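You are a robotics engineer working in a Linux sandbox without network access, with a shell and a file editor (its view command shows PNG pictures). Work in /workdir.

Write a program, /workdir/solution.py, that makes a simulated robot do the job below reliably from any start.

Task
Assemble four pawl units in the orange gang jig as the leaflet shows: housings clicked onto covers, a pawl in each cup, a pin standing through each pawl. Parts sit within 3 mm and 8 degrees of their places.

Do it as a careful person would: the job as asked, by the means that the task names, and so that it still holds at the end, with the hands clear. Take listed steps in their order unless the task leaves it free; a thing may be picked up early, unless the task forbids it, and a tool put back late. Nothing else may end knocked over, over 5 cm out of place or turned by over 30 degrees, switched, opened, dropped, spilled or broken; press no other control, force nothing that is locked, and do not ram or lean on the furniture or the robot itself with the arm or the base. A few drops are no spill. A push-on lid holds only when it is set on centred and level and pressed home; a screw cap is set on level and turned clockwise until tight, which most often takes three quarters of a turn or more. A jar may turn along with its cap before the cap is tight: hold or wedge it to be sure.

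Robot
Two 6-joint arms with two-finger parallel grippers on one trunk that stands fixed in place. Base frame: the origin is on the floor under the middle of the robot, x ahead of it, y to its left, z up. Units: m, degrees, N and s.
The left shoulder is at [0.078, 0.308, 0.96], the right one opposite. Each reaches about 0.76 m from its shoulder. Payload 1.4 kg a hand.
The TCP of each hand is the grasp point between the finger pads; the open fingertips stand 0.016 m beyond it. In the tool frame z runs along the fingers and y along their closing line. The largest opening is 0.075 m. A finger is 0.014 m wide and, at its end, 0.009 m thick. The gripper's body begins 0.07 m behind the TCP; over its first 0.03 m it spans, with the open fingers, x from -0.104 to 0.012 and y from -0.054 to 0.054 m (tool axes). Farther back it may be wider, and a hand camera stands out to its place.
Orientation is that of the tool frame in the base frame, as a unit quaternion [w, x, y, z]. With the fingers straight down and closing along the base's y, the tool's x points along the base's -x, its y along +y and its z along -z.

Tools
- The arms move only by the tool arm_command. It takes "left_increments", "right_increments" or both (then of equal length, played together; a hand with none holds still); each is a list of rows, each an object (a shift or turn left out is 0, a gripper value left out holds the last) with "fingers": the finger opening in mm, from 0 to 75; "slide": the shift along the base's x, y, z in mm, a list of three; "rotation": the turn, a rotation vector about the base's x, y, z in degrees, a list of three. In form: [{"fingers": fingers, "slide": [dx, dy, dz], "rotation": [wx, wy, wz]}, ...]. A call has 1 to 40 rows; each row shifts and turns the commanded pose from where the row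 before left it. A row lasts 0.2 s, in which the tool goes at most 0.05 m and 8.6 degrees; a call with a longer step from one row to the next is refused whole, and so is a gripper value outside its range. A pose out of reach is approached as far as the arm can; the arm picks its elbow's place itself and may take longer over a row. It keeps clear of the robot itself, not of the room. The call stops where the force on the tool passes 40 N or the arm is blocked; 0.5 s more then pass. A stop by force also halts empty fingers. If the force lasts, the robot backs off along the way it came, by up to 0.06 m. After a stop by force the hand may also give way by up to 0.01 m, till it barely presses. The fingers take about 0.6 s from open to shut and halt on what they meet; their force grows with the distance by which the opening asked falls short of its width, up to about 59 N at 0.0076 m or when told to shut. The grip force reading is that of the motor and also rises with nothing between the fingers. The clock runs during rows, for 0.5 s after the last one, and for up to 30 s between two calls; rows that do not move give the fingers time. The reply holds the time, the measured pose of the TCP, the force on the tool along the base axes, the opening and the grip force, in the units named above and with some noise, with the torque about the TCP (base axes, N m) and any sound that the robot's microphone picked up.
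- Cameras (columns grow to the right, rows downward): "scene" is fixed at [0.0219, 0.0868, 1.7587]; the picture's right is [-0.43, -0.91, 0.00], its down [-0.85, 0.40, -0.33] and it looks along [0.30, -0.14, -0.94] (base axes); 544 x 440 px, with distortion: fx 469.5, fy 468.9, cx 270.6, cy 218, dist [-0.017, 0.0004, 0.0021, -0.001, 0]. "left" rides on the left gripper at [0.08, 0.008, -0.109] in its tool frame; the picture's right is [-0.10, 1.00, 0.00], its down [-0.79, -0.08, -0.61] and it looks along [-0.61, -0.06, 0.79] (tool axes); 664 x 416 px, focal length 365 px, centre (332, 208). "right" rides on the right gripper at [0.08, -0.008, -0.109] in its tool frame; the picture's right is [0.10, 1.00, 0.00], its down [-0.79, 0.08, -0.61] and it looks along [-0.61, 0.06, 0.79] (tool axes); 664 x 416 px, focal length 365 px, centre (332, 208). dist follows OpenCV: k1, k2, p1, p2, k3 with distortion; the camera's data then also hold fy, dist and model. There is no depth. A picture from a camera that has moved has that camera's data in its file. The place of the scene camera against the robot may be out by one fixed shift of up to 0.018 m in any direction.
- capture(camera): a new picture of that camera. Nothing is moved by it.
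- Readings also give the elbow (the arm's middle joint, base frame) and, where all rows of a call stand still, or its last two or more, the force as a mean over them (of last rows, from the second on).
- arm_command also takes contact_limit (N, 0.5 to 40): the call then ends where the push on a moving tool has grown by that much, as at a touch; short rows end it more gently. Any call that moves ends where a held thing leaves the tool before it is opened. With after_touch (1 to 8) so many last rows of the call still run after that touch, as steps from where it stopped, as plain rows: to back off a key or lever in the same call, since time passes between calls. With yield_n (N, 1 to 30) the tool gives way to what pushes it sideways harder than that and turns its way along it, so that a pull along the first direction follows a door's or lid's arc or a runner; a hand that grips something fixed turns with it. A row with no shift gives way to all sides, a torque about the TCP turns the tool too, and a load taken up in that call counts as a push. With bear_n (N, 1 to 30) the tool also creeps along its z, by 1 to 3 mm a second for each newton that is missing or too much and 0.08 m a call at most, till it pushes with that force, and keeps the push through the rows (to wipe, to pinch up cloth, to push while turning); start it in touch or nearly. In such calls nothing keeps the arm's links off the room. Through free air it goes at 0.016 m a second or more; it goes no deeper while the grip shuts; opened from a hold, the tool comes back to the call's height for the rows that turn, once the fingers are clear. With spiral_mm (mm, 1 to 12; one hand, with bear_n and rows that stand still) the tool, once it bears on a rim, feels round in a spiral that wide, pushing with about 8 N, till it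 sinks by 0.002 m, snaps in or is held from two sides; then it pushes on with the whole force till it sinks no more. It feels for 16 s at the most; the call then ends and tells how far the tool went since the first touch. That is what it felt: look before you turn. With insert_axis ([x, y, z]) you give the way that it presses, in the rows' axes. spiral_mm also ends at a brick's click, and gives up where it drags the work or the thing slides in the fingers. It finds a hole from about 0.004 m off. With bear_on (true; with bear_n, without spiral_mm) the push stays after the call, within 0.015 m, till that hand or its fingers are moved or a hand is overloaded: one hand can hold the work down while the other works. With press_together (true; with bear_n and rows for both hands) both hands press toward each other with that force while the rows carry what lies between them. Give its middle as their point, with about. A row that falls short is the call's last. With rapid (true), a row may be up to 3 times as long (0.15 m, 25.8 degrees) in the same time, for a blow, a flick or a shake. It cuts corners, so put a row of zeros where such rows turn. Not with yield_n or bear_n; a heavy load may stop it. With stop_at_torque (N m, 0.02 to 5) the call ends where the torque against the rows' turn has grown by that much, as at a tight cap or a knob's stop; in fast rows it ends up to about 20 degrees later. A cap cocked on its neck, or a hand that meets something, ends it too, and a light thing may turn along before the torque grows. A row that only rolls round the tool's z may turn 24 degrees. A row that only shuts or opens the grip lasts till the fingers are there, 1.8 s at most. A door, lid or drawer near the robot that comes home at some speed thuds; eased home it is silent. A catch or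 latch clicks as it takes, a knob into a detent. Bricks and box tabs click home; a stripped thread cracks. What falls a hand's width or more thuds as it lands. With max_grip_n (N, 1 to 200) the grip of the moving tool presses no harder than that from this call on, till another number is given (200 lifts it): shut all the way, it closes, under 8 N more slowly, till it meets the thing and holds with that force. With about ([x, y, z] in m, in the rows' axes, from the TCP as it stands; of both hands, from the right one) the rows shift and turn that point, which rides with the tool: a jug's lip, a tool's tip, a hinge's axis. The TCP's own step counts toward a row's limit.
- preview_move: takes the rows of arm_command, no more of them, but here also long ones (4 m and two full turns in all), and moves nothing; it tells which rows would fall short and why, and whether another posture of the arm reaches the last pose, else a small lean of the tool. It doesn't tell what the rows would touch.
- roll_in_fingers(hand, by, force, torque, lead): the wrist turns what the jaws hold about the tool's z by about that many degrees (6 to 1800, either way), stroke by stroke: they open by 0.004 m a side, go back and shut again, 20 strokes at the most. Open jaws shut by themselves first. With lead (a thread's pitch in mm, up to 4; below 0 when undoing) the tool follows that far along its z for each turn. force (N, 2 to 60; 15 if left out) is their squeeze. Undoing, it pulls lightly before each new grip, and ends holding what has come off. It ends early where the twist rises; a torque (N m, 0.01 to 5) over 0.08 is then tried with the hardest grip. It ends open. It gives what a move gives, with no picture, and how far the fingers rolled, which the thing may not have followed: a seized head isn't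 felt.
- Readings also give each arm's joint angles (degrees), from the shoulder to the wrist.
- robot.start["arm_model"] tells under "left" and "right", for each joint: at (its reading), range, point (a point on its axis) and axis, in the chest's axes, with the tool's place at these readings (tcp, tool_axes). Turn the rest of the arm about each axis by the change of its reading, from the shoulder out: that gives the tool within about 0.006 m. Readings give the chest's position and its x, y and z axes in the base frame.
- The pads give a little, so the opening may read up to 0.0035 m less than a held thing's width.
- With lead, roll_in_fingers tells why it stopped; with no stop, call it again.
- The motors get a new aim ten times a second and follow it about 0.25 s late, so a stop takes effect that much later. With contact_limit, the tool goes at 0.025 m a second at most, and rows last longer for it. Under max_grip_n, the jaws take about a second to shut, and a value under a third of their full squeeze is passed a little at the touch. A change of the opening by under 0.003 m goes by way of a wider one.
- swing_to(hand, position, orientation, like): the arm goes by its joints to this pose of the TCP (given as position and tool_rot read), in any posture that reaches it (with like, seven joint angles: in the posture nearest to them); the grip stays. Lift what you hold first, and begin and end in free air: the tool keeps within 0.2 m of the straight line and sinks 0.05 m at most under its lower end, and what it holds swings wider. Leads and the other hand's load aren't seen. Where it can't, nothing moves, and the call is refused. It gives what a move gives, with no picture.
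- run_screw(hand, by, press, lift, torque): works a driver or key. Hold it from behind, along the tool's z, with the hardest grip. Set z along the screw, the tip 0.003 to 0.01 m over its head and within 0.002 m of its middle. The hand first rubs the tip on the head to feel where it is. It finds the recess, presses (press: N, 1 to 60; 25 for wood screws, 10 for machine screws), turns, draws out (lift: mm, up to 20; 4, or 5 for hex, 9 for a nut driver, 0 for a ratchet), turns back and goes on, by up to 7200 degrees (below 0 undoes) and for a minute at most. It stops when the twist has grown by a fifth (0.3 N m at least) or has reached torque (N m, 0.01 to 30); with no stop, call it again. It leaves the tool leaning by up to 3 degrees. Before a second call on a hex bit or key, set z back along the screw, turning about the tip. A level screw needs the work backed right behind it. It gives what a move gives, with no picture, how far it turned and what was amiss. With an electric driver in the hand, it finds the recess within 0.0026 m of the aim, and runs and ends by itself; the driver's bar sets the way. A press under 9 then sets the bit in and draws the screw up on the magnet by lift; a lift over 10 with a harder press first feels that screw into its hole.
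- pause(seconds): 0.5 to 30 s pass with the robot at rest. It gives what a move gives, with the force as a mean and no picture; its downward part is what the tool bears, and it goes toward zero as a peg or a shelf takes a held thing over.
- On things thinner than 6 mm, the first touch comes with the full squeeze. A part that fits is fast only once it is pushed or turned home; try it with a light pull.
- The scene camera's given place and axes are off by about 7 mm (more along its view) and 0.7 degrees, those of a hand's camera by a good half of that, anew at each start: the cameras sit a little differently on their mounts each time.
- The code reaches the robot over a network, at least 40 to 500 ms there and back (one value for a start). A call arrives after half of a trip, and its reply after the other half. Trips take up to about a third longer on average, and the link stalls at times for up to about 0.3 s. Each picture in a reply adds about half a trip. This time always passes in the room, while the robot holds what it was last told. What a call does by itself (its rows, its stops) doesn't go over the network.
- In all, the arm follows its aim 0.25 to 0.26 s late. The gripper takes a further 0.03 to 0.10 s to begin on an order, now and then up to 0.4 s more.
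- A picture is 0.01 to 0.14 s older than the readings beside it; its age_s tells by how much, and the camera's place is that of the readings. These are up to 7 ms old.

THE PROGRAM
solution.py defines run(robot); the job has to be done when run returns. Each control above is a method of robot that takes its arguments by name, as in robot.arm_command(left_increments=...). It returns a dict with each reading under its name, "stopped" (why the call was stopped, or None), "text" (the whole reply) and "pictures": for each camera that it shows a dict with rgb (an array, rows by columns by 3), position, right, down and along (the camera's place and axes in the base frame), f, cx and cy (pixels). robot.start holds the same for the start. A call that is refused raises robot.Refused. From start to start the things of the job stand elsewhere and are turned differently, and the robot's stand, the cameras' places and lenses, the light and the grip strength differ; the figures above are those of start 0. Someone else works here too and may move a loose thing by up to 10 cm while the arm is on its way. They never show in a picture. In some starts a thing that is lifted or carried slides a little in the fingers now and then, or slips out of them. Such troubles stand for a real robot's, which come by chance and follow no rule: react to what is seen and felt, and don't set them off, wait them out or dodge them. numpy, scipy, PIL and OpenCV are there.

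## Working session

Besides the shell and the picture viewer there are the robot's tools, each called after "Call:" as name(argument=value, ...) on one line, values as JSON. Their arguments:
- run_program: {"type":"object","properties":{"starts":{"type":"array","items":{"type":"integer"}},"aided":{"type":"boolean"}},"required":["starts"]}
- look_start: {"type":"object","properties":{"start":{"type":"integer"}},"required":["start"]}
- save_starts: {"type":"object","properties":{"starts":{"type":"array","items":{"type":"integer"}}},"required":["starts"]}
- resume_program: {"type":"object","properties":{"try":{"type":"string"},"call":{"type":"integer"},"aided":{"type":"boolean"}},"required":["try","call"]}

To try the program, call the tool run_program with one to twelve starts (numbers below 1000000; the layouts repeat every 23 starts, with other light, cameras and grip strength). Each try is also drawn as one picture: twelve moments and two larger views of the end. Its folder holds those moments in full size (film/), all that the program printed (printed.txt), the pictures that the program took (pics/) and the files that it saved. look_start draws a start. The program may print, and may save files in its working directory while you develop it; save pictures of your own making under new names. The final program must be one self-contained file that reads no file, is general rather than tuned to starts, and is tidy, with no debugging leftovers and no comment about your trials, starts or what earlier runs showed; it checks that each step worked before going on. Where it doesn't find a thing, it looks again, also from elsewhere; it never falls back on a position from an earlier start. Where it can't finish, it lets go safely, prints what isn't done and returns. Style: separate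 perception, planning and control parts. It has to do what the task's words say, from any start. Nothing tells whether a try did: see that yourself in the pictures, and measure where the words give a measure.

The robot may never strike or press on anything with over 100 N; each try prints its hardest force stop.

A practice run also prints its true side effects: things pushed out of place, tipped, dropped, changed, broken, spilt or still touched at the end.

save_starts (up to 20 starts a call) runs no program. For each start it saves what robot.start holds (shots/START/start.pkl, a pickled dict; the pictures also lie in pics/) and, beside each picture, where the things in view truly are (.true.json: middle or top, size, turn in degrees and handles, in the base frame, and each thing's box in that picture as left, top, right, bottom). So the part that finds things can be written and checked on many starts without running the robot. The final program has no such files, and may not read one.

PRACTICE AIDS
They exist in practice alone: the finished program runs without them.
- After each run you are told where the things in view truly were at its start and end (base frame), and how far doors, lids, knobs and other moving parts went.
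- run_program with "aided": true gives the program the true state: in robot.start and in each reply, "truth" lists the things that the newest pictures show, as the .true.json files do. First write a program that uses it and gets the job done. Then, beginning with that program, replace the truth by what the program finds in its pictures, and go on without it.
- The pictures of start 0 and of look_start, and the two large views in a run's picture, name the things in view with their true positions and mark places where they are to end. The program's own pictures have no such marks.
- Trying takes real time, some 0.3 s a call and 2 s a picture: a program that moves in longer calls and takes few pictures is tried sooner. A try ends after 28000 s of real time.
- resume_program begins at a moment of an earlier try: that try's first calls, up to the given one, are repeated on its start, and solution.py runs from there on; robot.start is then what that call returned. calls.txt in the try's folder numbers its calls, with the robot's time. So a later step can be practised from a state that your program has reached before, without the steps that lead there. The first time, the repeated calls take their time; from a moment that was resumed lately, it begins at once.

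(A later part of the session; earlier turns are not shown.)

```bash
cd /workdir && cat src/a_head.py src/b_shape.py src/c_models.py
```

```text
"""Assemble four pawl units in the orange gang jig.

The file has five parts: geometry, models, perception, planning and control.
Lengths are in millimetres. Poses are 4x4 matrices in the world frame, which is the robot's base
frame lifted to the table top. A twist is (shift, rotation vector) in the axes of its pose.
"""
import collections
import copy
import functools
import itertools

import cv2
import numpy as np
from scipy import ndimage
from scipy.sparse.csgraph import dijkstra
from scipy.spatial import ConvexHull
from scipy.spatial.transform import Rotation

DEG = np.pi / 180
AHEAD, LEFT, UP = np.eye(3)
SIDES = ("left", "right")


# ============================================================================
# Geometry
# ============================================================================

def skew(v):
    return np.array([[0, -v[2], v[1]], [v[2], 0, -v[0]], [-v[1], v[0], 0]], float)


def unit(vectors):
    vectors = np.asarray(vectors, float)
    return vectors / np.maximum(np.linalg.norm(vectors, axis=-1, keepdims=True), 1e-12)


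def turn(axis, angles):
    """Rotation matrices about a unit axis, for one angle in radians or for many."""
    k, angles = skew(axis), np.asarray(angles, float)[..., None, None]
    return np.eye(3) + np.sin(angles) * k + (1 - np.cos(angles)) * (k @ k)


def rot(vector):
    return turn(unit(vector), np.linalg.norm(vector))


def rotvec(frame):
    return Rotation.from_matrix(frame[..., :3, :3]).as_rotvec()


def orthogonal(matrix):
    u, _, vt = np.linalg.svd(matrix)
    return u @ vt


def angle_about(axis, u, v):
    """The turn about a unit axis that takes direction u to direction v."""
    return np.arctan2(np.cross(u, v) @ axis, np.sum(u * v, -1) - (u @ axis) * (v @ axis))


def pose(position=(0, 0, 0), rotation=np.eye(3)):
    result = np.zeros(np.broadcast_shapes(np.shape(position)[:-1], np.shape(rotation)[:-2]) + (4, 4))
    result[..., :3, :3], result[..., :3, 3], result[..., 3, 3] = rotation, position, 1
    return result


def flat_pose(x, y, z, yaw=0.0):
    return pose((x, y, z), turn(UP, yaw * DEG))


def raised(frame, height):
    return pose(np.multiply.outer(height, UP)) @ frame


def inv(frame):
    back = np.swapaxes(frame[..., :3, :3], -1, -2)
    return pose(-(back @ frame[..., :3, 3:])[..., 0], back)


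def apply(frame, points):
    """Carries points through one pose, or through each of many."""
    moved = np.asarray(points, float) @ np.swapaxes(frame[..., :3, :3], -1, -2)
    return moved + (frame[:3, 3] if frame.ndim == 2 else frame[..., None, :3, 3])


def from_twist(twist):
    return pose(twist[:3], rot(twist[3:]))


def to_twist(frame):
    return np.r_[frame[:3, 3], rotvec(frame)]


def adjoint(frame):
    """Carries a twist from the axes of `frame` into its parent's axes."""
    r = frame[:3, :3]
    return np.block([[r, skew(frame[:3, 3]) @ r], [np.zeros((3, 3)), r]])


def apart(first, second):
    """Distance in millimetres and angle in degrees between two poses."""
    twist = to_twist(inv(first) @ second)
    return np.linalg.norm(twist[:3]), np.linalg.norm(twist[3:]) / DEG


def yaw_of(frame):
    return np.arctan2(frame[1, 0] - frame[0, 1], frame[0, 0] + frame[1, 1]) / DEG


def tilt_of(frame):
    return np.arccos(np.clip(frame[..., 2, 2], -1, 1)) / DEG


def spread(shift, angle):
    """Covariance of a twist from standard deviations in millimetres and degrees."""
    return np.diag(np.r_[np.broadcast_to(shift, 3), np.broadcast_to(angle, 3) * DEG] ** 2)


def grid(*axes):
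    """All combinations of the given values, one to a row."""
    return np.array(list(itertools.product(*axes)), float)


# ============================================================================
# Models
# ============================================================================

def arc(x, y, radius, first, last, count):
    angles = np.linspace(first, last, count) * DEG
    return np.c_[x + radius * np.cos(angles), y + radius * np.sin(angles)]


def circle(x, y, radius, sides=24):
    return arc(x, y, radius, 0, 360, sides + 1)[:-1]


def box(x0, x1, y0, y1):
    return np.array([[x0, y0], [x1, y0], [x1, y1], [x0, y1]], float)


class Solid:
    """A counter-clockwise outline lofted from z0 to z1; a bore removes material instead.

    `rim` names the picture cue that marks its top edge, `side` the cue of its silhouette;
    `marked` limits both to so many of the outline's first sides.
    """

    def __init__(self, outline, z0, z1, top=None, rim=None, side=None, bore=False, marked=None):
        top = outline if top is None else top
        self.low = np.c_[outline, np.full(len(outline), z0)]
        self.high = np.c_[top, np.broadcast_to(z1, len(top))]
        self.rim, self.side, self.bore, self.marked = rim, side, bore, marked

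    def edges(self):
        """Yields (from, to, normal of one face, normal of the other, cue, is a rim)."""
        low, high = self.low, self.high
        low_next, high_next = np.roll(low, -1, 0), np.roll(high, -1, 0)
        faces = unit(np.cross(low_next + high_next - low - high, high + high_next - low - low_next))
        if self.bore:
            faces = -faces
        for i, face in enumerate(faces[:self.marked]):
            if self.rim or self.side:
                yield high[i], high_next[i], face, UP, self.rim or self.side, bool(self.rim)
            if self.side:
                yield low[i], low_next[i], face, -UP, self.side, False
                yield low[i], high[i], face, faces[i - 1], self.side, False

    def skin(self, spacing):
        """Points on the solid's side faces."""
        points = []
        for share in np.linspace(0, 1, int(np.ptp(np.r_[self.low, self.high][:, 2]) / spacing) + 2):
            ring = self.low + share * (self.high - self.low)
            for start, end in zip(ring, np.roll(ring, -1, 0)):
                count = int(np.linalg.norm(end - start) / spacing) + 1
                points.append(np.linspace(start, end, count, endpoint=False))
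        return np.vstack(points)


def thinned(points, spacing):
    return points[np.unique(np.round(points / spacing), axis=0, return_index=True)[1]]


class Shape:
    """A rigid model: a distance field for sight lines and clearance, and edges to find it by.

    Its silhouette doesn't show in front of a shape of the same `shade`.
    """

    def __init__(self, solids, voxel, spacing, shade=None):
        self.solids, self.voxel, self.spacing, self.shade = solids, voxel, spacing, shade
        self.corners = np.vstack([ring for s in solids if not s.bore for ring in (s.low, s.high)])
        self.low = self.corners.min(0) - 2 * voxel
        self.high = self.corners.max(0) + 2 * voxel
        self.middle = (self.low + self.high) / 2
        self.radius = np.linalg.norm(self.corners - self.middle, axis=1).max()
        self.small = self.radius < 20
        self.skin = thinned(np.vstack([s.skin(2 * spacing) for s in solids if not s.bore]), 2 * spacing)
        self.field = ndimage.distance_transform_edt(self._voxels() == 0, voxel).astype(np.float32)
        self._sample_edges()

    def _voxels(self):
        voxels = np.zeros(np.ceil((self.high - self.low) / self.voxel).astype(int)[::-1] + 1, np.uint8)
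        for solid in self.solids:
            z0, z1 = solid.low[0, 2], solid.high[:, 2].min()
            for k, layer in enumerate(voxels):
                share = (self.low[2] + k * self.voxel - z0) / (z1 - z0)
                if -1e-6 <= share <= 1 + solid.bore * self.voxel / (z1 - z0):
                    outline = (solid.low + share * (solid.high - solid.low) - self.low)[:, :2]
                    cells = np.round(outline / self.voxel * 16).astype(np.int32)
                    cv2.fillPoly(layer, [cells], int(not solid.bore), shift=4)
        return voxels

    def _sample_edges(self):
        rows, cues = [], []
        for solid in self.solids:
            for start, end, first, second, cue, rim in solid.edges():
                length = np.linalg.norm(end - start)
                count = max(1, round(length / self.spacing))
                for share in (np.arange(count) + 0.5) / count:
                    rows.append(np.r_[start + share * (end - start), unit(end - start),
                                      first, second, rim, length / count])
                    cues.append(cue)
        table = np.array(rows).reshape(-1, 14)
        beside = table[:, :3] + 1.6 * self.voxel * (table[:, 6:9] * (1, 1, 0) - 0.5 * UP)
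        open_air = (table[:, 12] == 0) | (self.distance(beside) > 0)
        table, self.cues = table[open_air], np.array(cues)[open_air]
        self.points, self.tangents, self.first, self.second = np.split(table[:, :12], 4, axis=1)
        self.rim, self.length = table[:, 12] > 0, table[:, 13]

    def distance(self, points):
        """Distance of points from the shape, to about half a voxel; zero inside it."""
        cells = (points - self.low) / self.voxel
        near = np.clip(cells, 0, np.array(self.field.shape[::-1]) - 1)
        x, y, z = np.moveaxis((near + 0.5).astype(int), -1, 0)
        return np.hypot(self.field[z, y, x], np.linalg.norm(cells - near, axis=-1) * self.voxel)

    def bounds(self):
        return self.low, self.high

    def lumps(self):
        """The corners of each solid."""
        return [np.r_[solid.low, solid.high] for solid in self.solids if not solid.bore]

    def meets(self, eye, directions, far):
        """The distances at which rays from `eye` meet the shape; `far` where they don't before that."""
        with np.errstate(divide="ignore", invalid="ignore"):
            a, b = ((corner - eye) / directions for corner in self.bounds())
        reach = np.maximum(np.minimum(a, b).max(1), 0)
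        leave = np.minimum(np.maximum(a, b).min(1), far)
        rays, distances = np.nonzero(leave > reach)[0], far.copy()
        while len(rays):
            steps = np.minimum(reach[rays] + np.arange(6)[:, None] * self.voxel, leave[rays])
            free = self.distance(eye + steps[..., None] * directions[rays])
            distances[rays] = np.where(free == 0, steps, far[rays]).min(0)
            reach[rays] = steps[-1] + np.maximum(free[-1] - self.voxel, self.voxel)
            rays = rays[(free > 0).all(0) & (reach[rays] < leave[rays])]
        return distances


class Jaws(Shape):
    """The hand in its tool frame. It is modelled at one opening and stretched to any other."""

    GAP = 6.0
    stretch = 0.0

    def opened(self, width):
        jaws = copy.copy(self)
        jaws.stretch = (width - self.GAP) / 2
        jaws.points, jaws.skin = jaws.stretched(self.points), jaws.stretched(self.skin)
        jaws.radius = self.radius + jaws.stretch
        return jaws

    def stretched(self, points):
        return points + np.sign(points) * LEFT * self.stretch

    def lumps(self):
        return [self.stretched(corners) for corners in super().lumps()]

    def distance(self, points):
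        side = points[..., 1:2]
        return super().distance(points - np.sign(side) * np.minimum(np.abs(side), self.stretch) * LEFT)

    def bounds(self):
        return self.low - self.stretch * LEFT, self.high + self.stretch * LEFT


# The jig and the parts share their axes when assembled: x runs to the far, wavy edge, and the
# origin of a cover or housing lies on its post's axis, level with its lowest point.
PARTS = ("cover", "housing", "pawl", "pin")
PLATE = 15.9
STATIONS = ((52, -50), (52, 50), (-52, -50), (-52, 50))
SLOTS = (-66, -22, 22, 66)
RACK_FLOOR = 8
BOLT = (14, 82)
CUP = (-25.45, 16.97)
BODY_RADIUS = 29.03
LUGS = ((39.9, 32.0), (34.7, 32.0), (30.5, -32.0), (11.87, -32.0), (-23.4, -21.88))
WAVE = np.c_[[33.3, 35.8, 37.5, 38.9, 39.9, 40.6, 40.6, 40.3, 40.3, 40.9, 41.7, 43.1, 44.3, 44.0],
             [-29, -25.5, -21.4, -16.3, -10.2, -3.1, 4.1, 10.2, 16.3, 19.4, 21.9, 24.4, 27, 29]]
PAWL_FLANK = np.array([(8.9, 1.5), (7.5, 2.4), (4.2, 4.2), (1.6, 5.7), (-1.8, 5.9), (-4.3, 7.55),
                       (-5.73, 7.5), (-5.0, 3.4), (-5.7, 1.75)])
PAWL_CORNERS = ((9.57, 0, 0), (-5.73, 7.5, 0), (-5.73, -7.5, 0))
PAWL_PLATE, PAWL_HEIGHT = 3.16, 9.52
PIN_LENGTH = 25.0
# The bench top (near right corner, far left corner) from the pin rack that is bolted to it.
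BENCH = ((-300, -350), (410, 750))
# Where each part rests: covers and housings above the table, pawls and pins above the housing's origin.
SEATS = {"cover": PLATE + 1.5, "housing": PLATE + 20.8, "pawl": 9.3, "pin": 3.8}

# A way to hold a part: the tool's pose in the part's axes as the fingers begin to close and once they
# have squared it up, the width between the pads, and a point of the part that they centre.
Grasp = collections.namedtuple("Grasp", "pose settled width pinch cost")

# Sections of a finger as it shows in pictures: z, back, front, and the inner and outer face beyond half the opening.
FINGER = ((-60, -80, 6.45, 5.1, 25), (-52.9, -72.1, 6.45, 5.1, 25),
          (-10.2, -27.9, 5.9, 0.54, 7.54), (16, -6.3, 6, 0, 2.7))


def finger_solids(sections, opening):
    for sign in (1, -1):
        rings = [box(back, front, *sorted(sign * (opening / 2 + np.array(faces))))
                 for _, back, front, *faces in sections]
        for k in range(len(rings) - 1):
            yield Solid(rings[k], sections[k][0], sections[k + 1][0], rings[k + 1],
                        side="finger" if k else None)


def hand_shape():
    palm = Solid(box(-104, 12, -29, 29), -75, -57)
    return Jaws([*finger_solids(FINGER, Jaws.GAP), palm], 0.8, 1.5, "dark")


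def jig_shape():
    solids = [Solid(box(-101.85, 101.85, -99.9, 99.9), 0, PLATE - 0.7, rim="orange")]
    upright = functools.partial(Solid, z0=PLATE - 0.7, side="on orange")
    solids += [upright(circle(x, y, 3.8, 16), z1=PLATE + 0.8) for x, y in grid((-94, 94), (-92, 92))]
    for x, y in STATIONS:
        solids += [
            upright(circle(x, y, 12.8), z1=PLATE + 14),
            upright(box(x + 13.3, x + 20.75, y - 11.7, y + 11.7), z1=PLATE + 13.4),
            upright(circle(x - 27.67, y + 18.44, 3.08, 12), z1=PLATE + 19.7, rim="white"),
            Solid(circle(x, y, 8.58), PLATE + 14, PLATE + 29.6, side="any"),
            Solid(circle(x, y, 8.58), PLATE + 29.6, PLATE + 34.8, circle(x, y, 5.3), rim="white")]
        for guide in ((x + 21.17, y + 32.2), (x + 21.17, y - 32.2)):
            solids += [
                upright(circle(*guide, 2.41, 12), z1=PLATE + 22.4),
                Solid(circle(*guide, 2.41, 12), PLATE + 22.4, PLATE + 27.9, circle(*guide, 0.5, 12),
                      side="any")]
    return Shape(solids, 0.9, 1.5)


def bolted_strip():
    bolts = [Solid(circle(BOLT[0], y, 4, 16), 7.2, 8.6, side="dark") for y in (-BOLT[1], BOLT[1])]
    return [Solid(box(-19.87, 19.87, -87.93, 87.93), 0, 7.2, rim="blue"), *bolts]


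def strip_shape():
    solids = bolted_strip() + [Solid(box(-19.3, 19.3, -87.3, 87.3), 7, 8)]
    for y in SLOTS:
        solids += [Solid(circle(0, y, 4.5, 16), 8, 16, side="any"), Solid(circle(0, y, 1.2, 8), 16, 20)]
    return Shape(solids, 0.5, 1.5)


def rack_shape():
    solids = bolted_strip() + [Solid(box(-8, 8, -80, 80), 7.2, 16.8, rim="any")]
    solids += [Solid(circle(0, y, 2.25, 12), RACK_FLOOR, 16.8, rim="blue", bore=True) for y in SLOTS]
    return Shape(solids, 0.5, 1.5)


def leaflet_shape():
    """The stand, with the origin in the middle of its front foot."""
    foot = Solid(np.roll(box(0, 30, -210, 210), 2, 0), 0, 1, rim="white", marked=3)
    return Shape([Solid(box(8, 193, -202, 202), 0, 267, box(92, 101, -202, 202)), foot], 4, 8)


def lug_solids(places, z0, z1, around=(0, 0), side=None):
    for x, y in places:
        outward = unit((0, y) if x > 0 else np.subtract((x, y), around))
        heading = np.arctan2(outward[1], outward[0]) / DEG
        end = arc(x, y, 2.3, heading - 90, heading + 90, 7)
        yield Solid(np.vstack([end[0] - 3.2 * outward, end, end[-1] - 3.2 * outward]), z0, z1, rim="white", side=side)
        yield Solid(circle(x, y, 0.86, 6), z0, z1, rim="white", bore=True)


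def shell_solids(z0, z1, lip_z0, lip_heights):
    """The plate that cover and housing share, and its wavy edge."""
    heights = np.interp(WAVE[:, 1], np.linspace(-29, 29, 5), lip_heights)
    yield Solid(np.vstack([arc(0, 0, BODY_RADIUS - 1, 90, 270, 25), WAVE * (1, 0.965) - (1.5, 0)]), z0, z1)
    yield Solid(np.vstack([WAVE, WAVE[::-1] - (2, 0)]), lip_z0, np.r_[heights, heights[::-1]],
                rim="white", marked=len(WAVE) - 1)


def wall_outline(left_end, right_end):
    outer, inner = (np.vstack([[(left_end, r)], arc(0, 0, r, 90, 270, 25), [(right_end, -r)]])
                    for r in (BODY_RADIUS, BODY_RADIUS - 1.5))
    return np.vstack([outer, inner[::-1]])


def cover_shape():
    return Shape([*shell_solids(11.5, 13.7, 13.5, (15.6, 16.7, 17.0, 16.6, 17.8)),
                  Solid(wall_outline(44, 33), 11.5, 18.4, rim="white", marked=26),
                  *lug_solids((*LUGS, (-20.07, 25.07)), 15.3, 18.3),
                  Solid(circle(0, 0, 9.65), 11, 13.7, rim="white", bore=True)], 0.5, 1.2, "pale")


def housing_shape():
    return Shape([*shell_solids(0, 7.5, 0, (8.9, 8.2, 8.0, 8.25, 7.4)),
                  Solid(wall_outline(25, 25), 0, 7.95, rim="white", marked=26),
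                  *lug_solids(LUGS, 0, 2.95),
                  *lug_solids(((-21.84, 30.37), (-37.4, 23.88), (-36.75, 9.05)), 7.4, 14.35, CUP, "neutral"),
                  Solid(circle(0, 0, 11.22), 7, 34.35, rim="white"),
                  Solid(circle(*CUP, 12.25), 6.5, 15.3, rim="white", side="neutral"),
                  Solid(circle(0, 0, 9.77), 0, 34.35, rim="white", bore=True),
                  Solid(circle(*CUP, 10.81), 9.3, 15.3, rim="white", bore=True),
                  Solid(circle(*CUP, 1.5, 12), 0, 9.3, rim="white", bore=True)], 0.5, 1.2, "pale")


def pawl_shape():
    """The pawl stands on its flat side, with the broad lobe along x."""
    outline = np.vstack([[(9.57, 0)], PAWL_FLANK, [(-5.93, 0)], PAWL_FLANK[::-1] * (1, -1)])
    return Shape([Solid(outline, 0, PAWL_PLATE, side="grey"),
                  Solid(circle(0, 0, 3.8, 20), PAWL_PLATE, PAWL_HEIGHT, side="grey")], 0.25, 0.7, "dark")


def pin_shape():
    shank = circle(0, 0, 1.48, 12)
    return Shape([Solid(circle(0, 0, 0.6, 12), 0, 2.5, shank, side="pale"),
                  Solid(shank, 2.5, PIN_LENGTH - 2, side="pale"),
                  Solid(circle(0, 0, 2.46, 16), PIN_LENGTH - 2, PIN_LENGTH, side="pale")], 0.25, 0.8, "pale")


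SHAPES = {"hand": hand_shape, "jig": jig_shape, "strip": strip_shape, "rack": rack_shape,
          "leaflet": leaflet_shape, "cover": cover_shape, "housing": housing_shape,
          "pawl": pawl_shape, "pin": pin_shape}


@functools.cache
def shape_of(kind):
    return SHAPES[kind]()


class Chain:
    """The nominal kinematics of one arm: a slewing joint, three pitch joints, yaw and roll."""

    def __init__(self, start, side):
        model = start["arm_model"][side]
        used = np.linalg.norm(model["axis"], axis=1) > 0.5
        chest = pose(1000 * np.array(start["chest position"]), orthogonal(np.transpose(start["chest axes"])))
        self.home = np.array(model["at"])[used] * DEG
        self.limits = np.array(model["range"])[used].T * DEG
        self.points = apply(chest, 1000 * np.array(model["point"])[used])
        self.axes = unit(np.array(model["axis"])[used] @ chest[:3, :3].T)
        self.tool = chest @ pose(1000 * np.array(model["tcp"]), orthogonal(np.transpose(model["tool_axes"])))
        self.wrist = self.points[4] + self.axes[4] * ((self.points[5] - self.points[4]) @ self.axes[4])

    def motions(self, joints):
        """How each link has moved from its home pose, for one posture or for many."""
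        motion, result = np.eye(4), []
        for axis, point, angle in zip(self.axes, self.points, np.moveaxis(joints - self.home, -1, 0)):
            rotation = turn(axis, angle)
            motion = motion @ pose(point - rotation @ point, rotation)
            result.append(motion)
        return result

    def forward(self, joints):
        return self.motions(joints)[-1] @ self.tool

    def screws(self, joints):
        """A point on each joint's axis, and the axis."""
        motions = self.motions(joints)
        return (np.array([apply(m, point) for m, point in zip(motions, self.points)]),
                np.array([m[:3, :3] @ axis for m, axis in zip(motions, self.axes)]))

    def jacobian(self, joints, point=(0, 0, 0)):
        """How a point of the tool shifts and how the tool turns with each joint, in the base's axes."""
        points, axes = self.screws(joints)
        return np.c_[np.cross(axes, apply(self.forward(joints), point) - points), axes].T

    def fitted(self, tool, angles):
        """The posture that best agrees with rounded readings of the tool's pose and of the joints."""
        guess, weights = self.forward(angles), np.repeat([DEG, 1], 3)
        misses = np.r_[(tool - guess)[:3, 3], rotvec(tool @ inv(guess))]
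        rows = self.jacobian(angles) * weights[:, None]
        return angles + np.linalg.solve(rows.T @ rows + np.eye(6), rows.T @ (misses * weights))

    def inverse(self, tool):
        """The posture for one tool pose or for many; not a number where it is out of reach."""
        slew, pitch, _, _, yaw, roll = self.axes
        base, shoulder, elbow, hand = self.points[:4]
        motion = tool @ inv(self.tool)
        q1 = angle_about(slew, self.wrist - base, motion[..., :3, :3] @ self.wrist + motion[..., :3, 3] - base)
        back = turn(slew, -q1)
        motion = pose(base - back @ base, back) @ motion
        rotation = motion[..., :3, :3]
        pointing = rotation @ roll
        q5 = (np.arcsin(np.clip(pointing @ pitch, -1, 1)) - np.arcsin(roll @ pitch)) \
            * np.sign(np.cross(yaw, roll) @ pitch)
        total = angle_about(pitch, turn(yaw, q5) @ roll, pointing)
        rest = turn(yaw, -q5) @ turn(pitch, -total) @ rotation
        q6 = angle_about(roll, yaw, rest @ yaw)
        reach = rotation @ self.wrist + motion[..., :3, 3] - turn(pitch, total) @ (self.wrist - hand) - shoulder
        upper, fore = elbow - shoulder, hand - elbow
        cosine = (np.sum(reach ** 2, -1) - upper @ upper - fore @ fore) \
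            / (2 * np.linalg.norm(upper) * np.linalg.norm(fore))
        q3 = np.arccos(np.where(np.abs(cosine) <= 1, cosine, np.nan)) - angle_about(pitch, upper, fore)
        q2 = angle_about(pitch, upper + turn(pitch, q3) @ fore, reach)
        joints = self.home + np.stack([q1, q2, q3, total - q2 - q3, q5, q6], -1)
        return (joints + np.pi) % (2 * np.pi) - np.pi

    def posture(self, tool):
        """The posture for one tool pose, with the model's rounding errors worked out."""
        return self.inverse(tool @ inv(self.forward(self.inverse(tool))) @ tool)

    def slack(self, joints):
        """Degrees from the nearest joint limit or the stretched elbow; negative if unreachable."""
        gaps = np.minimum(joints - self.limits[0], self.limits[1] - joints) / DEG
        gaps[..., 2] = (gaps[..., 2] - 8) / 2
        return np.nan_to_num(gaps.min(-1), nan=-90)

    def loads(self, joints):
        """The torque that the links' weight puts on each joint, roughly, in newton metres."""
        points, axes = self.screws(joints)
        masses = ((1, (points[1] + points[2]) / 2, 1.2), (2, (points[2] + points[3]) / 2, 1.0),
                  (3, points[4], 0.45), (4, points[5], 0.4),
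                  (5, apply(self.forward(joints), (-40, 0, -90)), 0.7))
        return sum((np.arange(6) <= link) * (np.cross(centre - points, -0.00981 * mass * UP) * axes).sum(1)
                   for link, centre, mass in masses)
```

```bash
cd /workdir && cat src/d_track.py
```

```text
# ============================================================================
# Perception
# ============================================================================

# Weights of red, green and blue; the least of their sums falls off toward the outside of each kind of edge.
CUES = {"white": [(0.1, 0.45, 0.45)], "orange": [(1, 0, 0)], "blue": [(0, 0, 1)], "dark": [(-0.2, -0.4, -0.4)],
        "grey": [(0.5, 0, -1), (-1, 0, 0.5)], "on orange": [(-1, 0, 0)], "any": [(0.33, 0.33, 0.33)],
        "neutral": [(1, 0, -1), (-1, 0, 1)], "pale": [(1, 0, 0), (0, 0, 1)],
        "finger": [(1, -0.7, -0.7), (-0.6, 0, 0.2)]}


class Values:
    """Estimated numbers."""

    def __init__(self, values):
        self.values = np.array(values, float)
        self.size = self.values.size

    def nudge(self, change):
        self.values = self.values + change.reshape(self.values.shape)


class Placed:
    """Something with an estimated pose."""

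    size = 6

    def __init__(self, frame):
        self.pose = frame

    def nudge(self, change):
        self.pose = self.pose @ from_twist(change)


class Body(Placed):
    """A thing of known shape. While a hand carries it, its pose is given in that camera's axes.

    A `loose` one may be moved by others, a `buried` one is out of sight, and `misses` counts the
    latest pictures in a row that should have shown it and did not.
    """

    buried, misses = False, 0

    def __init__(self, kind, frame, carrier=None):
        super().__init__(frame)
        self.kind, self.shape, self.carrier, self.loose = kind, shape_of(kind), carrier, kind in PARTS

    @property
    def small(self):
        return self.shape.small

    @property
    def missable(self):
        """Whether a picture can tell that it is gone; a pin is too faint for that."""
        return self.loose and self.kind != "pin"

    @property
    def least_share(self):
        """How much of its outline a picture must bear out to show it."""
        return 0.4 if self.missable else 0.24

    @property
    def middle(self):
        return apply(self.pose, self.shape.middle)


class Belief:
    """One joint Gaussian over the errors of all that is estimated."""

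    def __init__(self):
        self.nodes, self.cov = [], np.zeros((0, 0))

    def span(self, *nodes):
        starts = dict(zip(self.nodes, np.cumsum([0] + [node.size for node in self.nodes])))
        return np.concatenate([starts[node] + np.arange(node.size) for node in nodes])

    def of(self, *nodes):
        span = self.span(*nodes)
        return self.cov[np.ix_(span, span)]

    def tie(self, node, noise, parents=()):
        """Makes a node's error the sum of noise and of its parents' errors, each through a matrix."""
        if node not in self.nodes:
            self.nodes.append(node)
            self.cov = np.pad(self.cov, (0, node.size))
        rows, own = np.zeros((node.size, len(self.cov))), self.span(node)
        for parent, matrix in parents:
            rows[:, self.span(parent)] += matrix
        cross = rows @ self.cov
        self.cov[own], self.cov[:, own] = cross, cross.T
        self.cov[np.ix_(own, own)] = cross @ rows.T + noise

    def loosen(self, node, noise):
        self.tie(node, noise, [(node, np.eye(node.size))])

    def fade(self, node, kept, deviations):
        """Forgets all but a share of what is known of each of a node's values."""
        node.values = node.values * kept.reshape(node.values.shape)
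        self.tie(node, np.diag(np.square(deviations) * (1 - kept ** 2)), [(node, np.diag(kept))])

    def drop(self, node):
        own = self.span(node)
        self.cov = np.delete(np.delete(self.cov, own, 0), own, 1)
        self.nodes.remove(node)

    def update(self, nodes, information, pull):
        """Takes in a measurement of some nodes, given in information form."""
        span = self.span(*nodes)
        gain = self.cov[:, span] @ np.linalg.inv(np.eye(len(span)) + information @ self.of(*nodes))
        self.cov = self.cov - gain @ information @ self.cov[span]
        self.cov = (self.cov + self.cov.T) / 2
        nudge_all(self.nodes, gain @ pull)

    def measure(self, nodes, rows, residuals, deviations):
        weighted = np.transpose(rows) / np.square(deviations)
        self.update(nodes, weighted @ rows, weighted @ residuals)


def nudge_all(nodes, change):
    for node, part in zip(nodes, np.split(change, np.cumsum([node.size for node in nodes]))):
        node.nudge(part)


def camera_pose(picture):
    return pose(1000 * np.asarray(picture["position"], float),
                orthogonal(np.c_[picture["right"], picture["down"], picture["along"]]))


def tool_pose(reply, side):
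    return pose(1000 * np.asarray(reply[side + "_position"], float),
                Rotation.from_quat(np.roll(reply[side + "_tool_rot"], -1)).as_matrix())


def joint_angles(reply, side):
    return np.delete(reply[side + "_joint angles"], 2) * DEG


class Rig:
    """Where a hand and its camera truly are, given what the motors read.

    Each link is off its motor by an offset, a sag under load, a share of the gear's play and a
    remainder that wanders as the arm moves. Every picture refines these, and also the `bloom`:
    by how many pixels this camera shows each kind of edge too far out and, last, by how many
    millimetres the fingers are wider open than they read.
    """

    PLAY = 0.145 * DEG
    WANDER = np.array([0.08, 0.1, 0.1, 0.15, 0.15, 0.15]) * DEG

    def __init__(self, belief, start, side):
        self.belief, self.side, self.chain = belief, side, Chain(start, side)
        self.outward = np.sign(self.chain.points[0, 1])
        self.mount = inv(tool_pose(start, side)) @ camera_pose(start["pictures"][side])
        self.hand = Body("hand", inv(self.mount), side)
        self.errors = Values([np.zeros(6), np.zeros(6), (1, 0, 0, 0, 0.7, 0.7), np.zeros(6)])
        self.table, self.bloom = Values([740.0]), Values(np.zeros(len(CUES) + 1))
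        self.angles, self.play = joint_angles(start, side), np.zeros(6)
        self.joints = self.chain.fitted(tool_pose(start, side), self.angles)
        self.held, self.grasp, self.sureness, self.sightings = None, None, 0.0, []
        deviations = np.r_[np.full(6, 2 * DEG), np.full(6, 0.3 * DEG), np.full(6, 0.3), self.WANDER]
        belief.tie(self.errors, np.diag(deviations ** 2))
        belief.tie(self.table, np.diag([12.0 ** 2]))
        belief.tie(self.bloom, 0.35 ** 2 * np.eye(self.bloom.size))
        lever = adjoint(self.mount)
        belief.tie(self.hand, lever @ spread(4.5, 0.4) @ lever.T)
        self.open_to(1000 * start[side + "_width"])

    def open_to(self, width):
        self.width, self.hand.shape = width, shape_of("hand").opened(width)

    def read(self, reply):
        self.angles = joint_angles(reply, self.side)
        self.follow(tool_pose(reply, self.side))
        self.open_to(1000 * reply[self.side + "_width"])

    def follow(self, read_tool):
        joints = self.chain.fitted(read_tool, self.angles)
        travel = np.abs(joints - self.joints) / DEG
        self.joints, self.play = joints, self.play_at(joints)
        self.unsettle(np.exp(-travel / 3 - np.linalg.norm(travel) / 40))

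    def unsettle(self, kept):
        """Forgets all but a share of what is known of the wandering remainder."""
        self.belief.fade(self.errors, np.r_[np.ones(18), np.broadcast_to(kept, 6)], np.tile(self.WANDER, 4))

    def play_at(self, joints):
        return np.clip(self.play - (joints - self.joints), -self.PLAY, self.PLAY)

    def causes(self, joints):
        return np.array([np.ones(6), self.chain.loads(joints), self.play_at(joints), np.ones(6)])

    def links(self, joints):
        return joints + (self.errors.values * self.causes(joints)).sum(0)

    def tool(self, joints=None):
        return raised(self.chain.forward(self.links(self.joints if joints is None else joints)),
                      -self.table.values[0])

    def camera(self):
        return self.tool() @ inv(self.hand.pose)

    def camera_parents(self):
        """How the camera's pose hangs on what is estimated."""
        links = self.links(self.joints)
        points, axes = self.chain.screws(links)
        to_camera = adjoint(self.hand.pose @ inv(self.chain.forward(links)))
        by_link = to_camera @ np.c_[np.cross(points, axes), axes].T
        return [(self.errors, np.hstack([by_link * cause for cause in self.causes(self.joints)])),
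                (self.table, -to_camera[:, 2:3]), (self.hand, -adjoint(self.hand.pose))]

    def rough_postures(self, tools):
        """What the motors would read with the hand at many poses, to within a degree."""
        return self.chain.inverse(raised(tools, self.table.values[0])) + self.joints - self.links(self.joints)

    def rough_tools(self, postures):
        return raised(self.chain.forward(postures - self.joints + self.links(self.joints)), -self.table.values[0])

    def within_limits(self, tools):
        """Poses near the given ones that keep the joints off their limits; not a number beyond the arm's length."""
        low, high = self.chain.limits
        return self.rough_tools(np.clip(self.rough_postures(tools), low + 2.5 * DEG, high - 2.5 * DEG))

    def posture(self, tool):
        """What the motors will read once the hand has gone from here to this pose."""
        links, joints = self.chain.posture(raised(tool, self.table.values[0])), self.joints
        for _ in range(12):
            joints = joints + links - self.links(joints)
        return joints


def sample(image, pixels):
    pixels = np.asarray(pixels, np.float32)
    return cv2.remap(image, pixels[..., 0], pixels[..., 1], cv2.INTER_LINEAR, borderMode=cv2.BORDER_REPLICATE)


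def ramp(values, low, high):
    return np.clip((values - low) / (high - low), 0, 1)


def surroundings(image):
    """An image with its small dark spots filled in."""
    return cv2.morphologyEx(image, cv2.MORPH_CLOSE, np.ones((55, 55), np.uint8))


class View(Placed):
    """One picture of a hand's camera, with that camera's estimated pose."""

    def __init__(self, picture, rig):
        super().__init__(rig.camera())
        self.rig, self.rgb = rig, np.asarray(picture["rgb"], np.float32)
        self.focal = float(picture["f"])
        self.centre = np.array([picture["cx"], picture["cy"]], float) - 0.5
        self.limit = np.array([self.rgb.shape[1] - 1, 0.76 * self.rgb.shape[0]])
        self.clear = np.ones(self.rgb.shape[:2], bool)
        self.images, self.scores = {}, {}

    def pixels(self, points):
        """Projects points that are given in the camera's axes."""
        return points[..., :2] / np.maximum(points[..., 2:], 1) * self.focal + self.centre

    def project(self, points):
        return self.pixels(apply(inv(self.pose), points))

    def inside(self, pixels, margin=0):
        """Whether pixels lie in the part of the picture that the palm leaves free."""
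        return np.all((pixels >= margin) & (pixels <= self.limit - margin), axis=-1)

    def shows(self, pixels):
        column, row = np.moveaxis(np.clip(pixels, 0, self.limit).astype(int), -1, 0)
        return self.inside(pixels, 2) & self.clear[row, column]

    def to_camera(self, body):
        return body.pose if body.carrier else inv(self.pose) @ body.pose

    def mask_out(self, bodies):
        """Notes which pixels the hand and its load cover."""
        covered = np.zeros(self.rgb.shape[:2], np.uint8)
        for body in bodies:
            for corners in body.shape.lumps():
                outline = np.clip(self.pixels(apply(body.pose, corners)), -3000, 3000)
                cv2.fillConvexPoly(covered, cv2.convexHull(np.round(outline).astype(np.int32)), 1)
        self.clear = cv2.dilate(covered, np.ones((9, 9), np.uint8)) == 0

    def cue(self, name, blur=0):
        """A grey picture in which the named material is brighter than what lies around it."""
        if (name, blur) not in self.images:
            self.images[name, blur] = cv2.GaussianBlur(self.cue(name), (0, 0), blur) if blur \
                else np.min([self.rgb @ weights for weights in np.float32(CUES[name])], axis=0)
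        return self.images[name, blur]

    def material(self, name):
        """A picture that steps up by about one where the named material begins."""
        if (name, "material") not in self.images:
            colours = cv2.GaussianBlur(self.rgb, (0, 0), 0.7) + 4
            red, green, blue = np.moveaxis(colours, -1, 0)
            if name == "orange":
                image = ramp(red / green, 1.25, 1.5) * ramp(red, 35, 60)
            elif name == "white":
                image = np.log(np.maximum(colours.min(-1), 50))
            elif name == "blue":
                table = (green > 1.2 * red) & (blue > 0.95 * green) & (blue < 1.4 * green) & (green > 40)
                cast = np.median((blue / green)[table]) if table.any() else 1.15
                image = ramp(blue / green / cast, 1.08, 1.22) * ramp(blue, 45, 70)
            else:
                tint = np.clip(np.maximum(blue - 0.75 * red, red - 1.2 * blue), 0, 120)
                teal = np.log(green / red)
                teal -= np.median(teal[~self.clear])
                table = surroundings(teal)
                image = np.maximum(ramp(tint / (surroundings(tint) + 1), 0.36, 0.22),
                                   ramp(table, 0.08, 0.14) * ramp(teal / np.maximum(table, 0.1), 0.45, 0.25))
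                image *= ramp(red / blue, 1.9, 1.6) * ramp(blue, 150, 115)
            self.images[name, "material"] = image.astype(np.float32)
        return self.images[name, "material"]


def first_met(view, points, bodies, beyond=False):
    """The number of the first body on the sight line to each point (in the camera's axes), or past it; else -1."""
    rays, met = unit(points), np.full(len(points), -1)
    far = np.linalg.norm(points, axis=1) + 500 * beyond
    for number, body in enumerate(bodies):
        frame = view.to_camera(body)
        middle, back = apply(frame, body.shape.middle), inv(frame)
        near = np.nonzero(middle @ middle - (rays @ middle) ** 2 < body.shape.radius ** 2)[0]
        if len(near):
            distances = body.shape.meets(back[:3, 3], rays[near] @ back[:3, :3].T, far[near])
            met[near[distances < far[near]]], far[near] = number, distances
    return met


class Edges:
    """The edge samples of one body that a view shows, about one to three pixels."""

    def __init__(self, view, body, others):
        self.view, self.body = view, body
        shape, frame = body.shape, view.to_camera(body)
        back = frame[:3, :3].T
        points, first, second = apply(frame, shape.points), shape.first @ back, shape.second @ back
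        facing_first, facing_second = (first * points).sum(1) < 0, (second * points).sum(1) < 0
        across = np.cross(unit(points), shape.tangents @ back)
        extent = np.linalg.norm(across, axis=1) * shape.length * view.focal / np.maximum(points[:, 2], 1)
        usable = np.where(shape.rim, facing_second, facing_first != facing_second)
        usable &= (points[:, 2] > 15) & view.inside(view.pixels(points), 4)
        index = np.nonzero(usable)[0]
        index = index[np.diff(np.r_[0, np.cumsum(extent[index])] // (1.5 if body.small else 3)) > 0]
        points, rim, across = points[index], shape.rim[index, None], unit(across[index])
        flank = np.where(rim, shape.first[index] * (1, 1, 0) @ back, first[index] + second[index])
        across *= np.sign((across * flank).sum(1))[:, None]
        lift = 1.3 * shape.voxel
        outer = points + lift * np.where(rim, unit(flank) / 2 + second[index], across)
        keep = first_met(view, outer - lift / 2 * unit(points), [body]) < 0
        keep[keep] = first_met(view, outer[keep] - 1.5 * unit(points[keep]), others) < 0
        if shape.shade:
            beside, outline = points + np.maximum(1.5 * lift, 0.004 * points[:, 2:]) * across, keep & ~rim[:, 0]
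            unlike = np.array([other.shape.shade != shape.shade for other in (body, *others)] + [True])
            keep[outline] = unlike[first_met(view, beside[outline], (body, *others), beyond=True)]
        if keep.any() and not body.carrier:
            keep[keep] = view.shows(view.pixels(points[keep]))
        self.index, self.across = index[keep], across[keep] @ back.T
        self.extent = np.maximum(extent[self.index], 1.5 if body.small else 3)
        self.cues = shape.cues[self.index]
        self.project()

    def project(self):
        """Projects the samples anew; `rows` gives their shift in pixels per twist of the body and bloom."""
        view, shape, frame = self.view, self.body.shape, self.view.to_camera(self.body)
        rotation = frame[:3, :3]
        local = shape.points[self.index]
        points = apply(frame, local)
        self.pixels, self.depth = view.pixels(points), points[:, 2]
        along = view.pixels(points + 0.1 * shape.tangents[self.index] @ rotation.T) - self.pixels
        outward = view.pixels(points + 0.1 * self.across @ rotation.T) - self.pixels
        normals = unit(along[:, ::-1] * (1, -1))
        self.normals = normals * np.where((normals * outward).sum(1) < 0, -1, 1)[:, None]
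        scaled = self.normals * view.focal / points[:, 2:]
        by_point = np.c_[scaled, -(scaled * points[:, :2]).sum(1) / self.depth] @ rotation
        self.rows = np.c_[by_point, np.cross(local, by_point), self.cues[:, None] == np.array(list(CUES)),
                          (self.cues == "finger") * np.sign(local[:, 1]) * by_point[:, 1] / 2]
        self.pixels += (self.rows[:, 6:] @ view.rig.bloom.values)[:, None] * self.normals

    def greys(self, pixels, blur=0):
        """Each sample's cue at a row of pixels."""
        greys = np.zeros(pixels.shape[:2], np.float32)
        for cue in set(self.cues):
            greys[self.cues == cue] = sample(self.view.cue(cue, blur), pixels[self.cues == cue])
        return greys

    def slide(self, deviation):
        """Offsets along the normals after the one shift of the whole outline that suits the picture best."""
        steps = np.linspace(-3, 3, 2 * int(min(2 * deviation, 16)) + 1) * deviation
        shifts = grid(steps, steps)
        gain = np.median(self.depth) / self.depth
        blur = 1 if deviation < 10 else 2
        pixels = self.pixels[:, None] + gain[:, None, None] * shifts
        inner, outer = (self.greys(pixels + k * blur * self.normals[:, None], blur) for k in (-1.5, 1.5))
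        step = np.clip(8 * (inner - outer) / (np.abs(inner) + np.abs(outer) + 50), -1, 1)
        step[self.cues == "any"] = np.abs(step[self.cues == "any"]) / 2
        merit = self.extent @ step / self.extent.sum() - 0.012 * (shifts ** 2).sum(1) / deviation ** 2
        return gain * (self.normals @ shifts[merit.argmax()]), np.full(len(gain), ramp(merit.max(), 0.1, 0.5))

    def search(self, reach):
        """Offset in pixels along the normal, and strength, of the likeliest edge at each sample."""
        reach = np.broadcast_to(reach, len(self.index))[:, None]
        half = int(2 * reach.max()) + 6
        offsets = np.arange(-half, half + 1) * 0.5
        line = self.pixels[:, None] + offsets[:, None] * self.normals[:, None]
        sideways = (self.normals[:, ::-1] * (1, -1) * np.minimum(self.extent / 3, 1.5)[:, None])[:, None]
        profile = sum(self.greys(line + k * sideways) for k in (-1, 0, 1)) / 3
        slope = -2 * ndimage.gaussian_filter1d(profile, 1.2, axis=1, order=1)
        slope[self.cues == "any"] = np.abs(slope[self.cues == "any"])
        contrast = slope / (np.abs(ndimage.gaussian_filter1d(profile, 3, axis=1)) + 25)
        peak = (slope >= np.roll(slope, 1, 1)) & (slope > np.roll(slope, -1, 1)) & (np.abs(offsets) <= reach)
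        merit = (peak & self.view.inside(line, 1)) * np.sqrt(np.clip(contrast, 0, 0.4)) \
            * np.exp(-(offsets / reach) ** 2)
        rows, best = np.arange(len(line)), np.clip(merit.argmax(1), 1, 2 * half - 1)
        before, at, after = (slope[rows, best + k] for k in (-1, 0, 1))
        fine = np.clip((before - after) / np.minimum(before - 2 * at + after, -1e-6) / 2, -1, 1)
        return offsets[best] + fine / 2, ramp(contrast[rows, best], 0.025, 0.095) * (merit[rows, best] > 0)

    def agreement(self):
        """The length of edge, in pixels, that the picture bears out, and the length that it should."""
        offsets, strength = self.search(2.0)
        return np.array([np.minimum(1, 2 * strength) * np.exp(-(offsets / 1.2) ** 2) @ self.extent,
                         self.extent.sum()])


class Fit:
    """Trial poses for views and bodies, under which the bodies' edges lie on the pictures'.

    `shares` tells for each body how much of its visible edge was found, `lengths` how long that edge is.
    """

    REACHES = (9, 7, 5, 3.5, 2.5, 2, 2)

    def __init__(self, scene, views, bodies, first_guess=()):
        self.belief = scene.belief
        self.nodes = [*views, *bodies, *dict.fromkeys(view.rig.bloom for view in views)]
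        self.prior = self.belief.of(*self.nodes)
        self.state = np.r_[first_guess, np.zeros(len(self.prior) - len(first_guess))]
        self.information, self.pull = np.zeros_like(self.prior), np.zeros(len(self.prior))
        saved, edges = [dict(vars(node)) for node in self.nodes], []
        nudge_all(self.nodes, self.state)
        for step, reach in enumerate(self.REACHES):
            if step in (0, 3):
                edges = [Edges(view, body, scene.others(view, body)) for view in views for body in bodies]
                edges = [edge for edge in edges if len(edge.index) >= 6]
            self._solve([self._measure(edge, reach, slide=step == 0) for edge in edges], reach)
            self._restore(saved)
            nudge_all(self.nodes, self.state)
            for edge in edges:
                edge.project()
        totals = {body: sum((e.agreement() for e in edges if e.body is body), np.zeros(2)) for body in bodies}
        self.lengths = {body: length for body, (_, length) in totals.items()}
        self.shares = {body: found / max(length, 1) for body, (found, length) in totals.items()}
        self.poses = {body: body.pose for body in bodies}
        self._restore(saved)

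    def _restore(self, saved):
        for node, fields in zip(self.nodes, saved):
            vars(node).update(fields)

    def _measure(self, edges, reach, slide):
        starts = dict(zip(self.nodes, np.cumsum([0] + [node.size for node in self.nodes])))
        bloom = edges.view.rig.bloom
        link = np.zeros((6 + bloom.size, len(self.state)))
        link[:6, starts[edges.body] + np.arange(6)] = np.eye(6)
        link[6:, starts[bloom] + np.arange(bloom.size)] = np.eye(bloom.size)
        if not edges.body.carrier:
            link[:6, starts[edges.view] + np.arange(6)] = -adjoint(inv(edges.view.to_camera(edges.body)))
        deviations = np.sqrt(np.abs((edges.rows @ (link @ self.prior @ link.T) * edges.rows).sum(1)))
        typical = np.percentile(deviations, 70)
        offsets, strength = edges.slide(min(typical, 20)) if slide and typical > 2 \
            else edges.search(np.clip(3 * deviations, 2.5, max(reach, 2.5)))
        weights = strength * edges.extent / 3 / max(1.0, edges.extent.sum() / 600) ** 0.5
        pixel = np.median(edges.depth) / edges.view.focal
        slop = np.diag(np.r_[[pixel] * 3, [pixel / edges.body.shape.radius] * 3, np.ones(bloom.size)] ** 2) / 16
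        return link, edges.rows, offsets + edges.rows @ link @ self.state, weights, slop, slide and typical > 2

    def _solve(self, measurements, reach):
        """Robust least squares; `slop` keeps any one outline from counting as exact."""
        for scale in reach * np.array([0.6, 0.4, 0.3, 0.25]):
            self.information, self.pull = np.zeros_like(self.prior), np.zeros(len(self.prior))
            for link, rows, offsets, weights, slop, slid in measurements:
                misfit = (offsets - rows @ link @ self.state) / scale * (not slid)
                weighted = rows.T * (weights / (1 + misfit ** 2) ** 2 / max(0.5, reach / 4) ** 2)
                soft = link.T @ np.linalg.inv(np.eye(len(link)) + weighted @ rows @ slop * (100 if slid else 1))
                self.information += soft @ weighted @ rows @ link
                self.pull += soft @ weighted @ offsets
            self.state = self.prior @ np.linalg.solve(np.eye(len(self.state)) + self.information @ self.prior,
                                                      self.pull)

    def commit(self):
        self.belief.update(self.nodes, self.information, self.pull)
```

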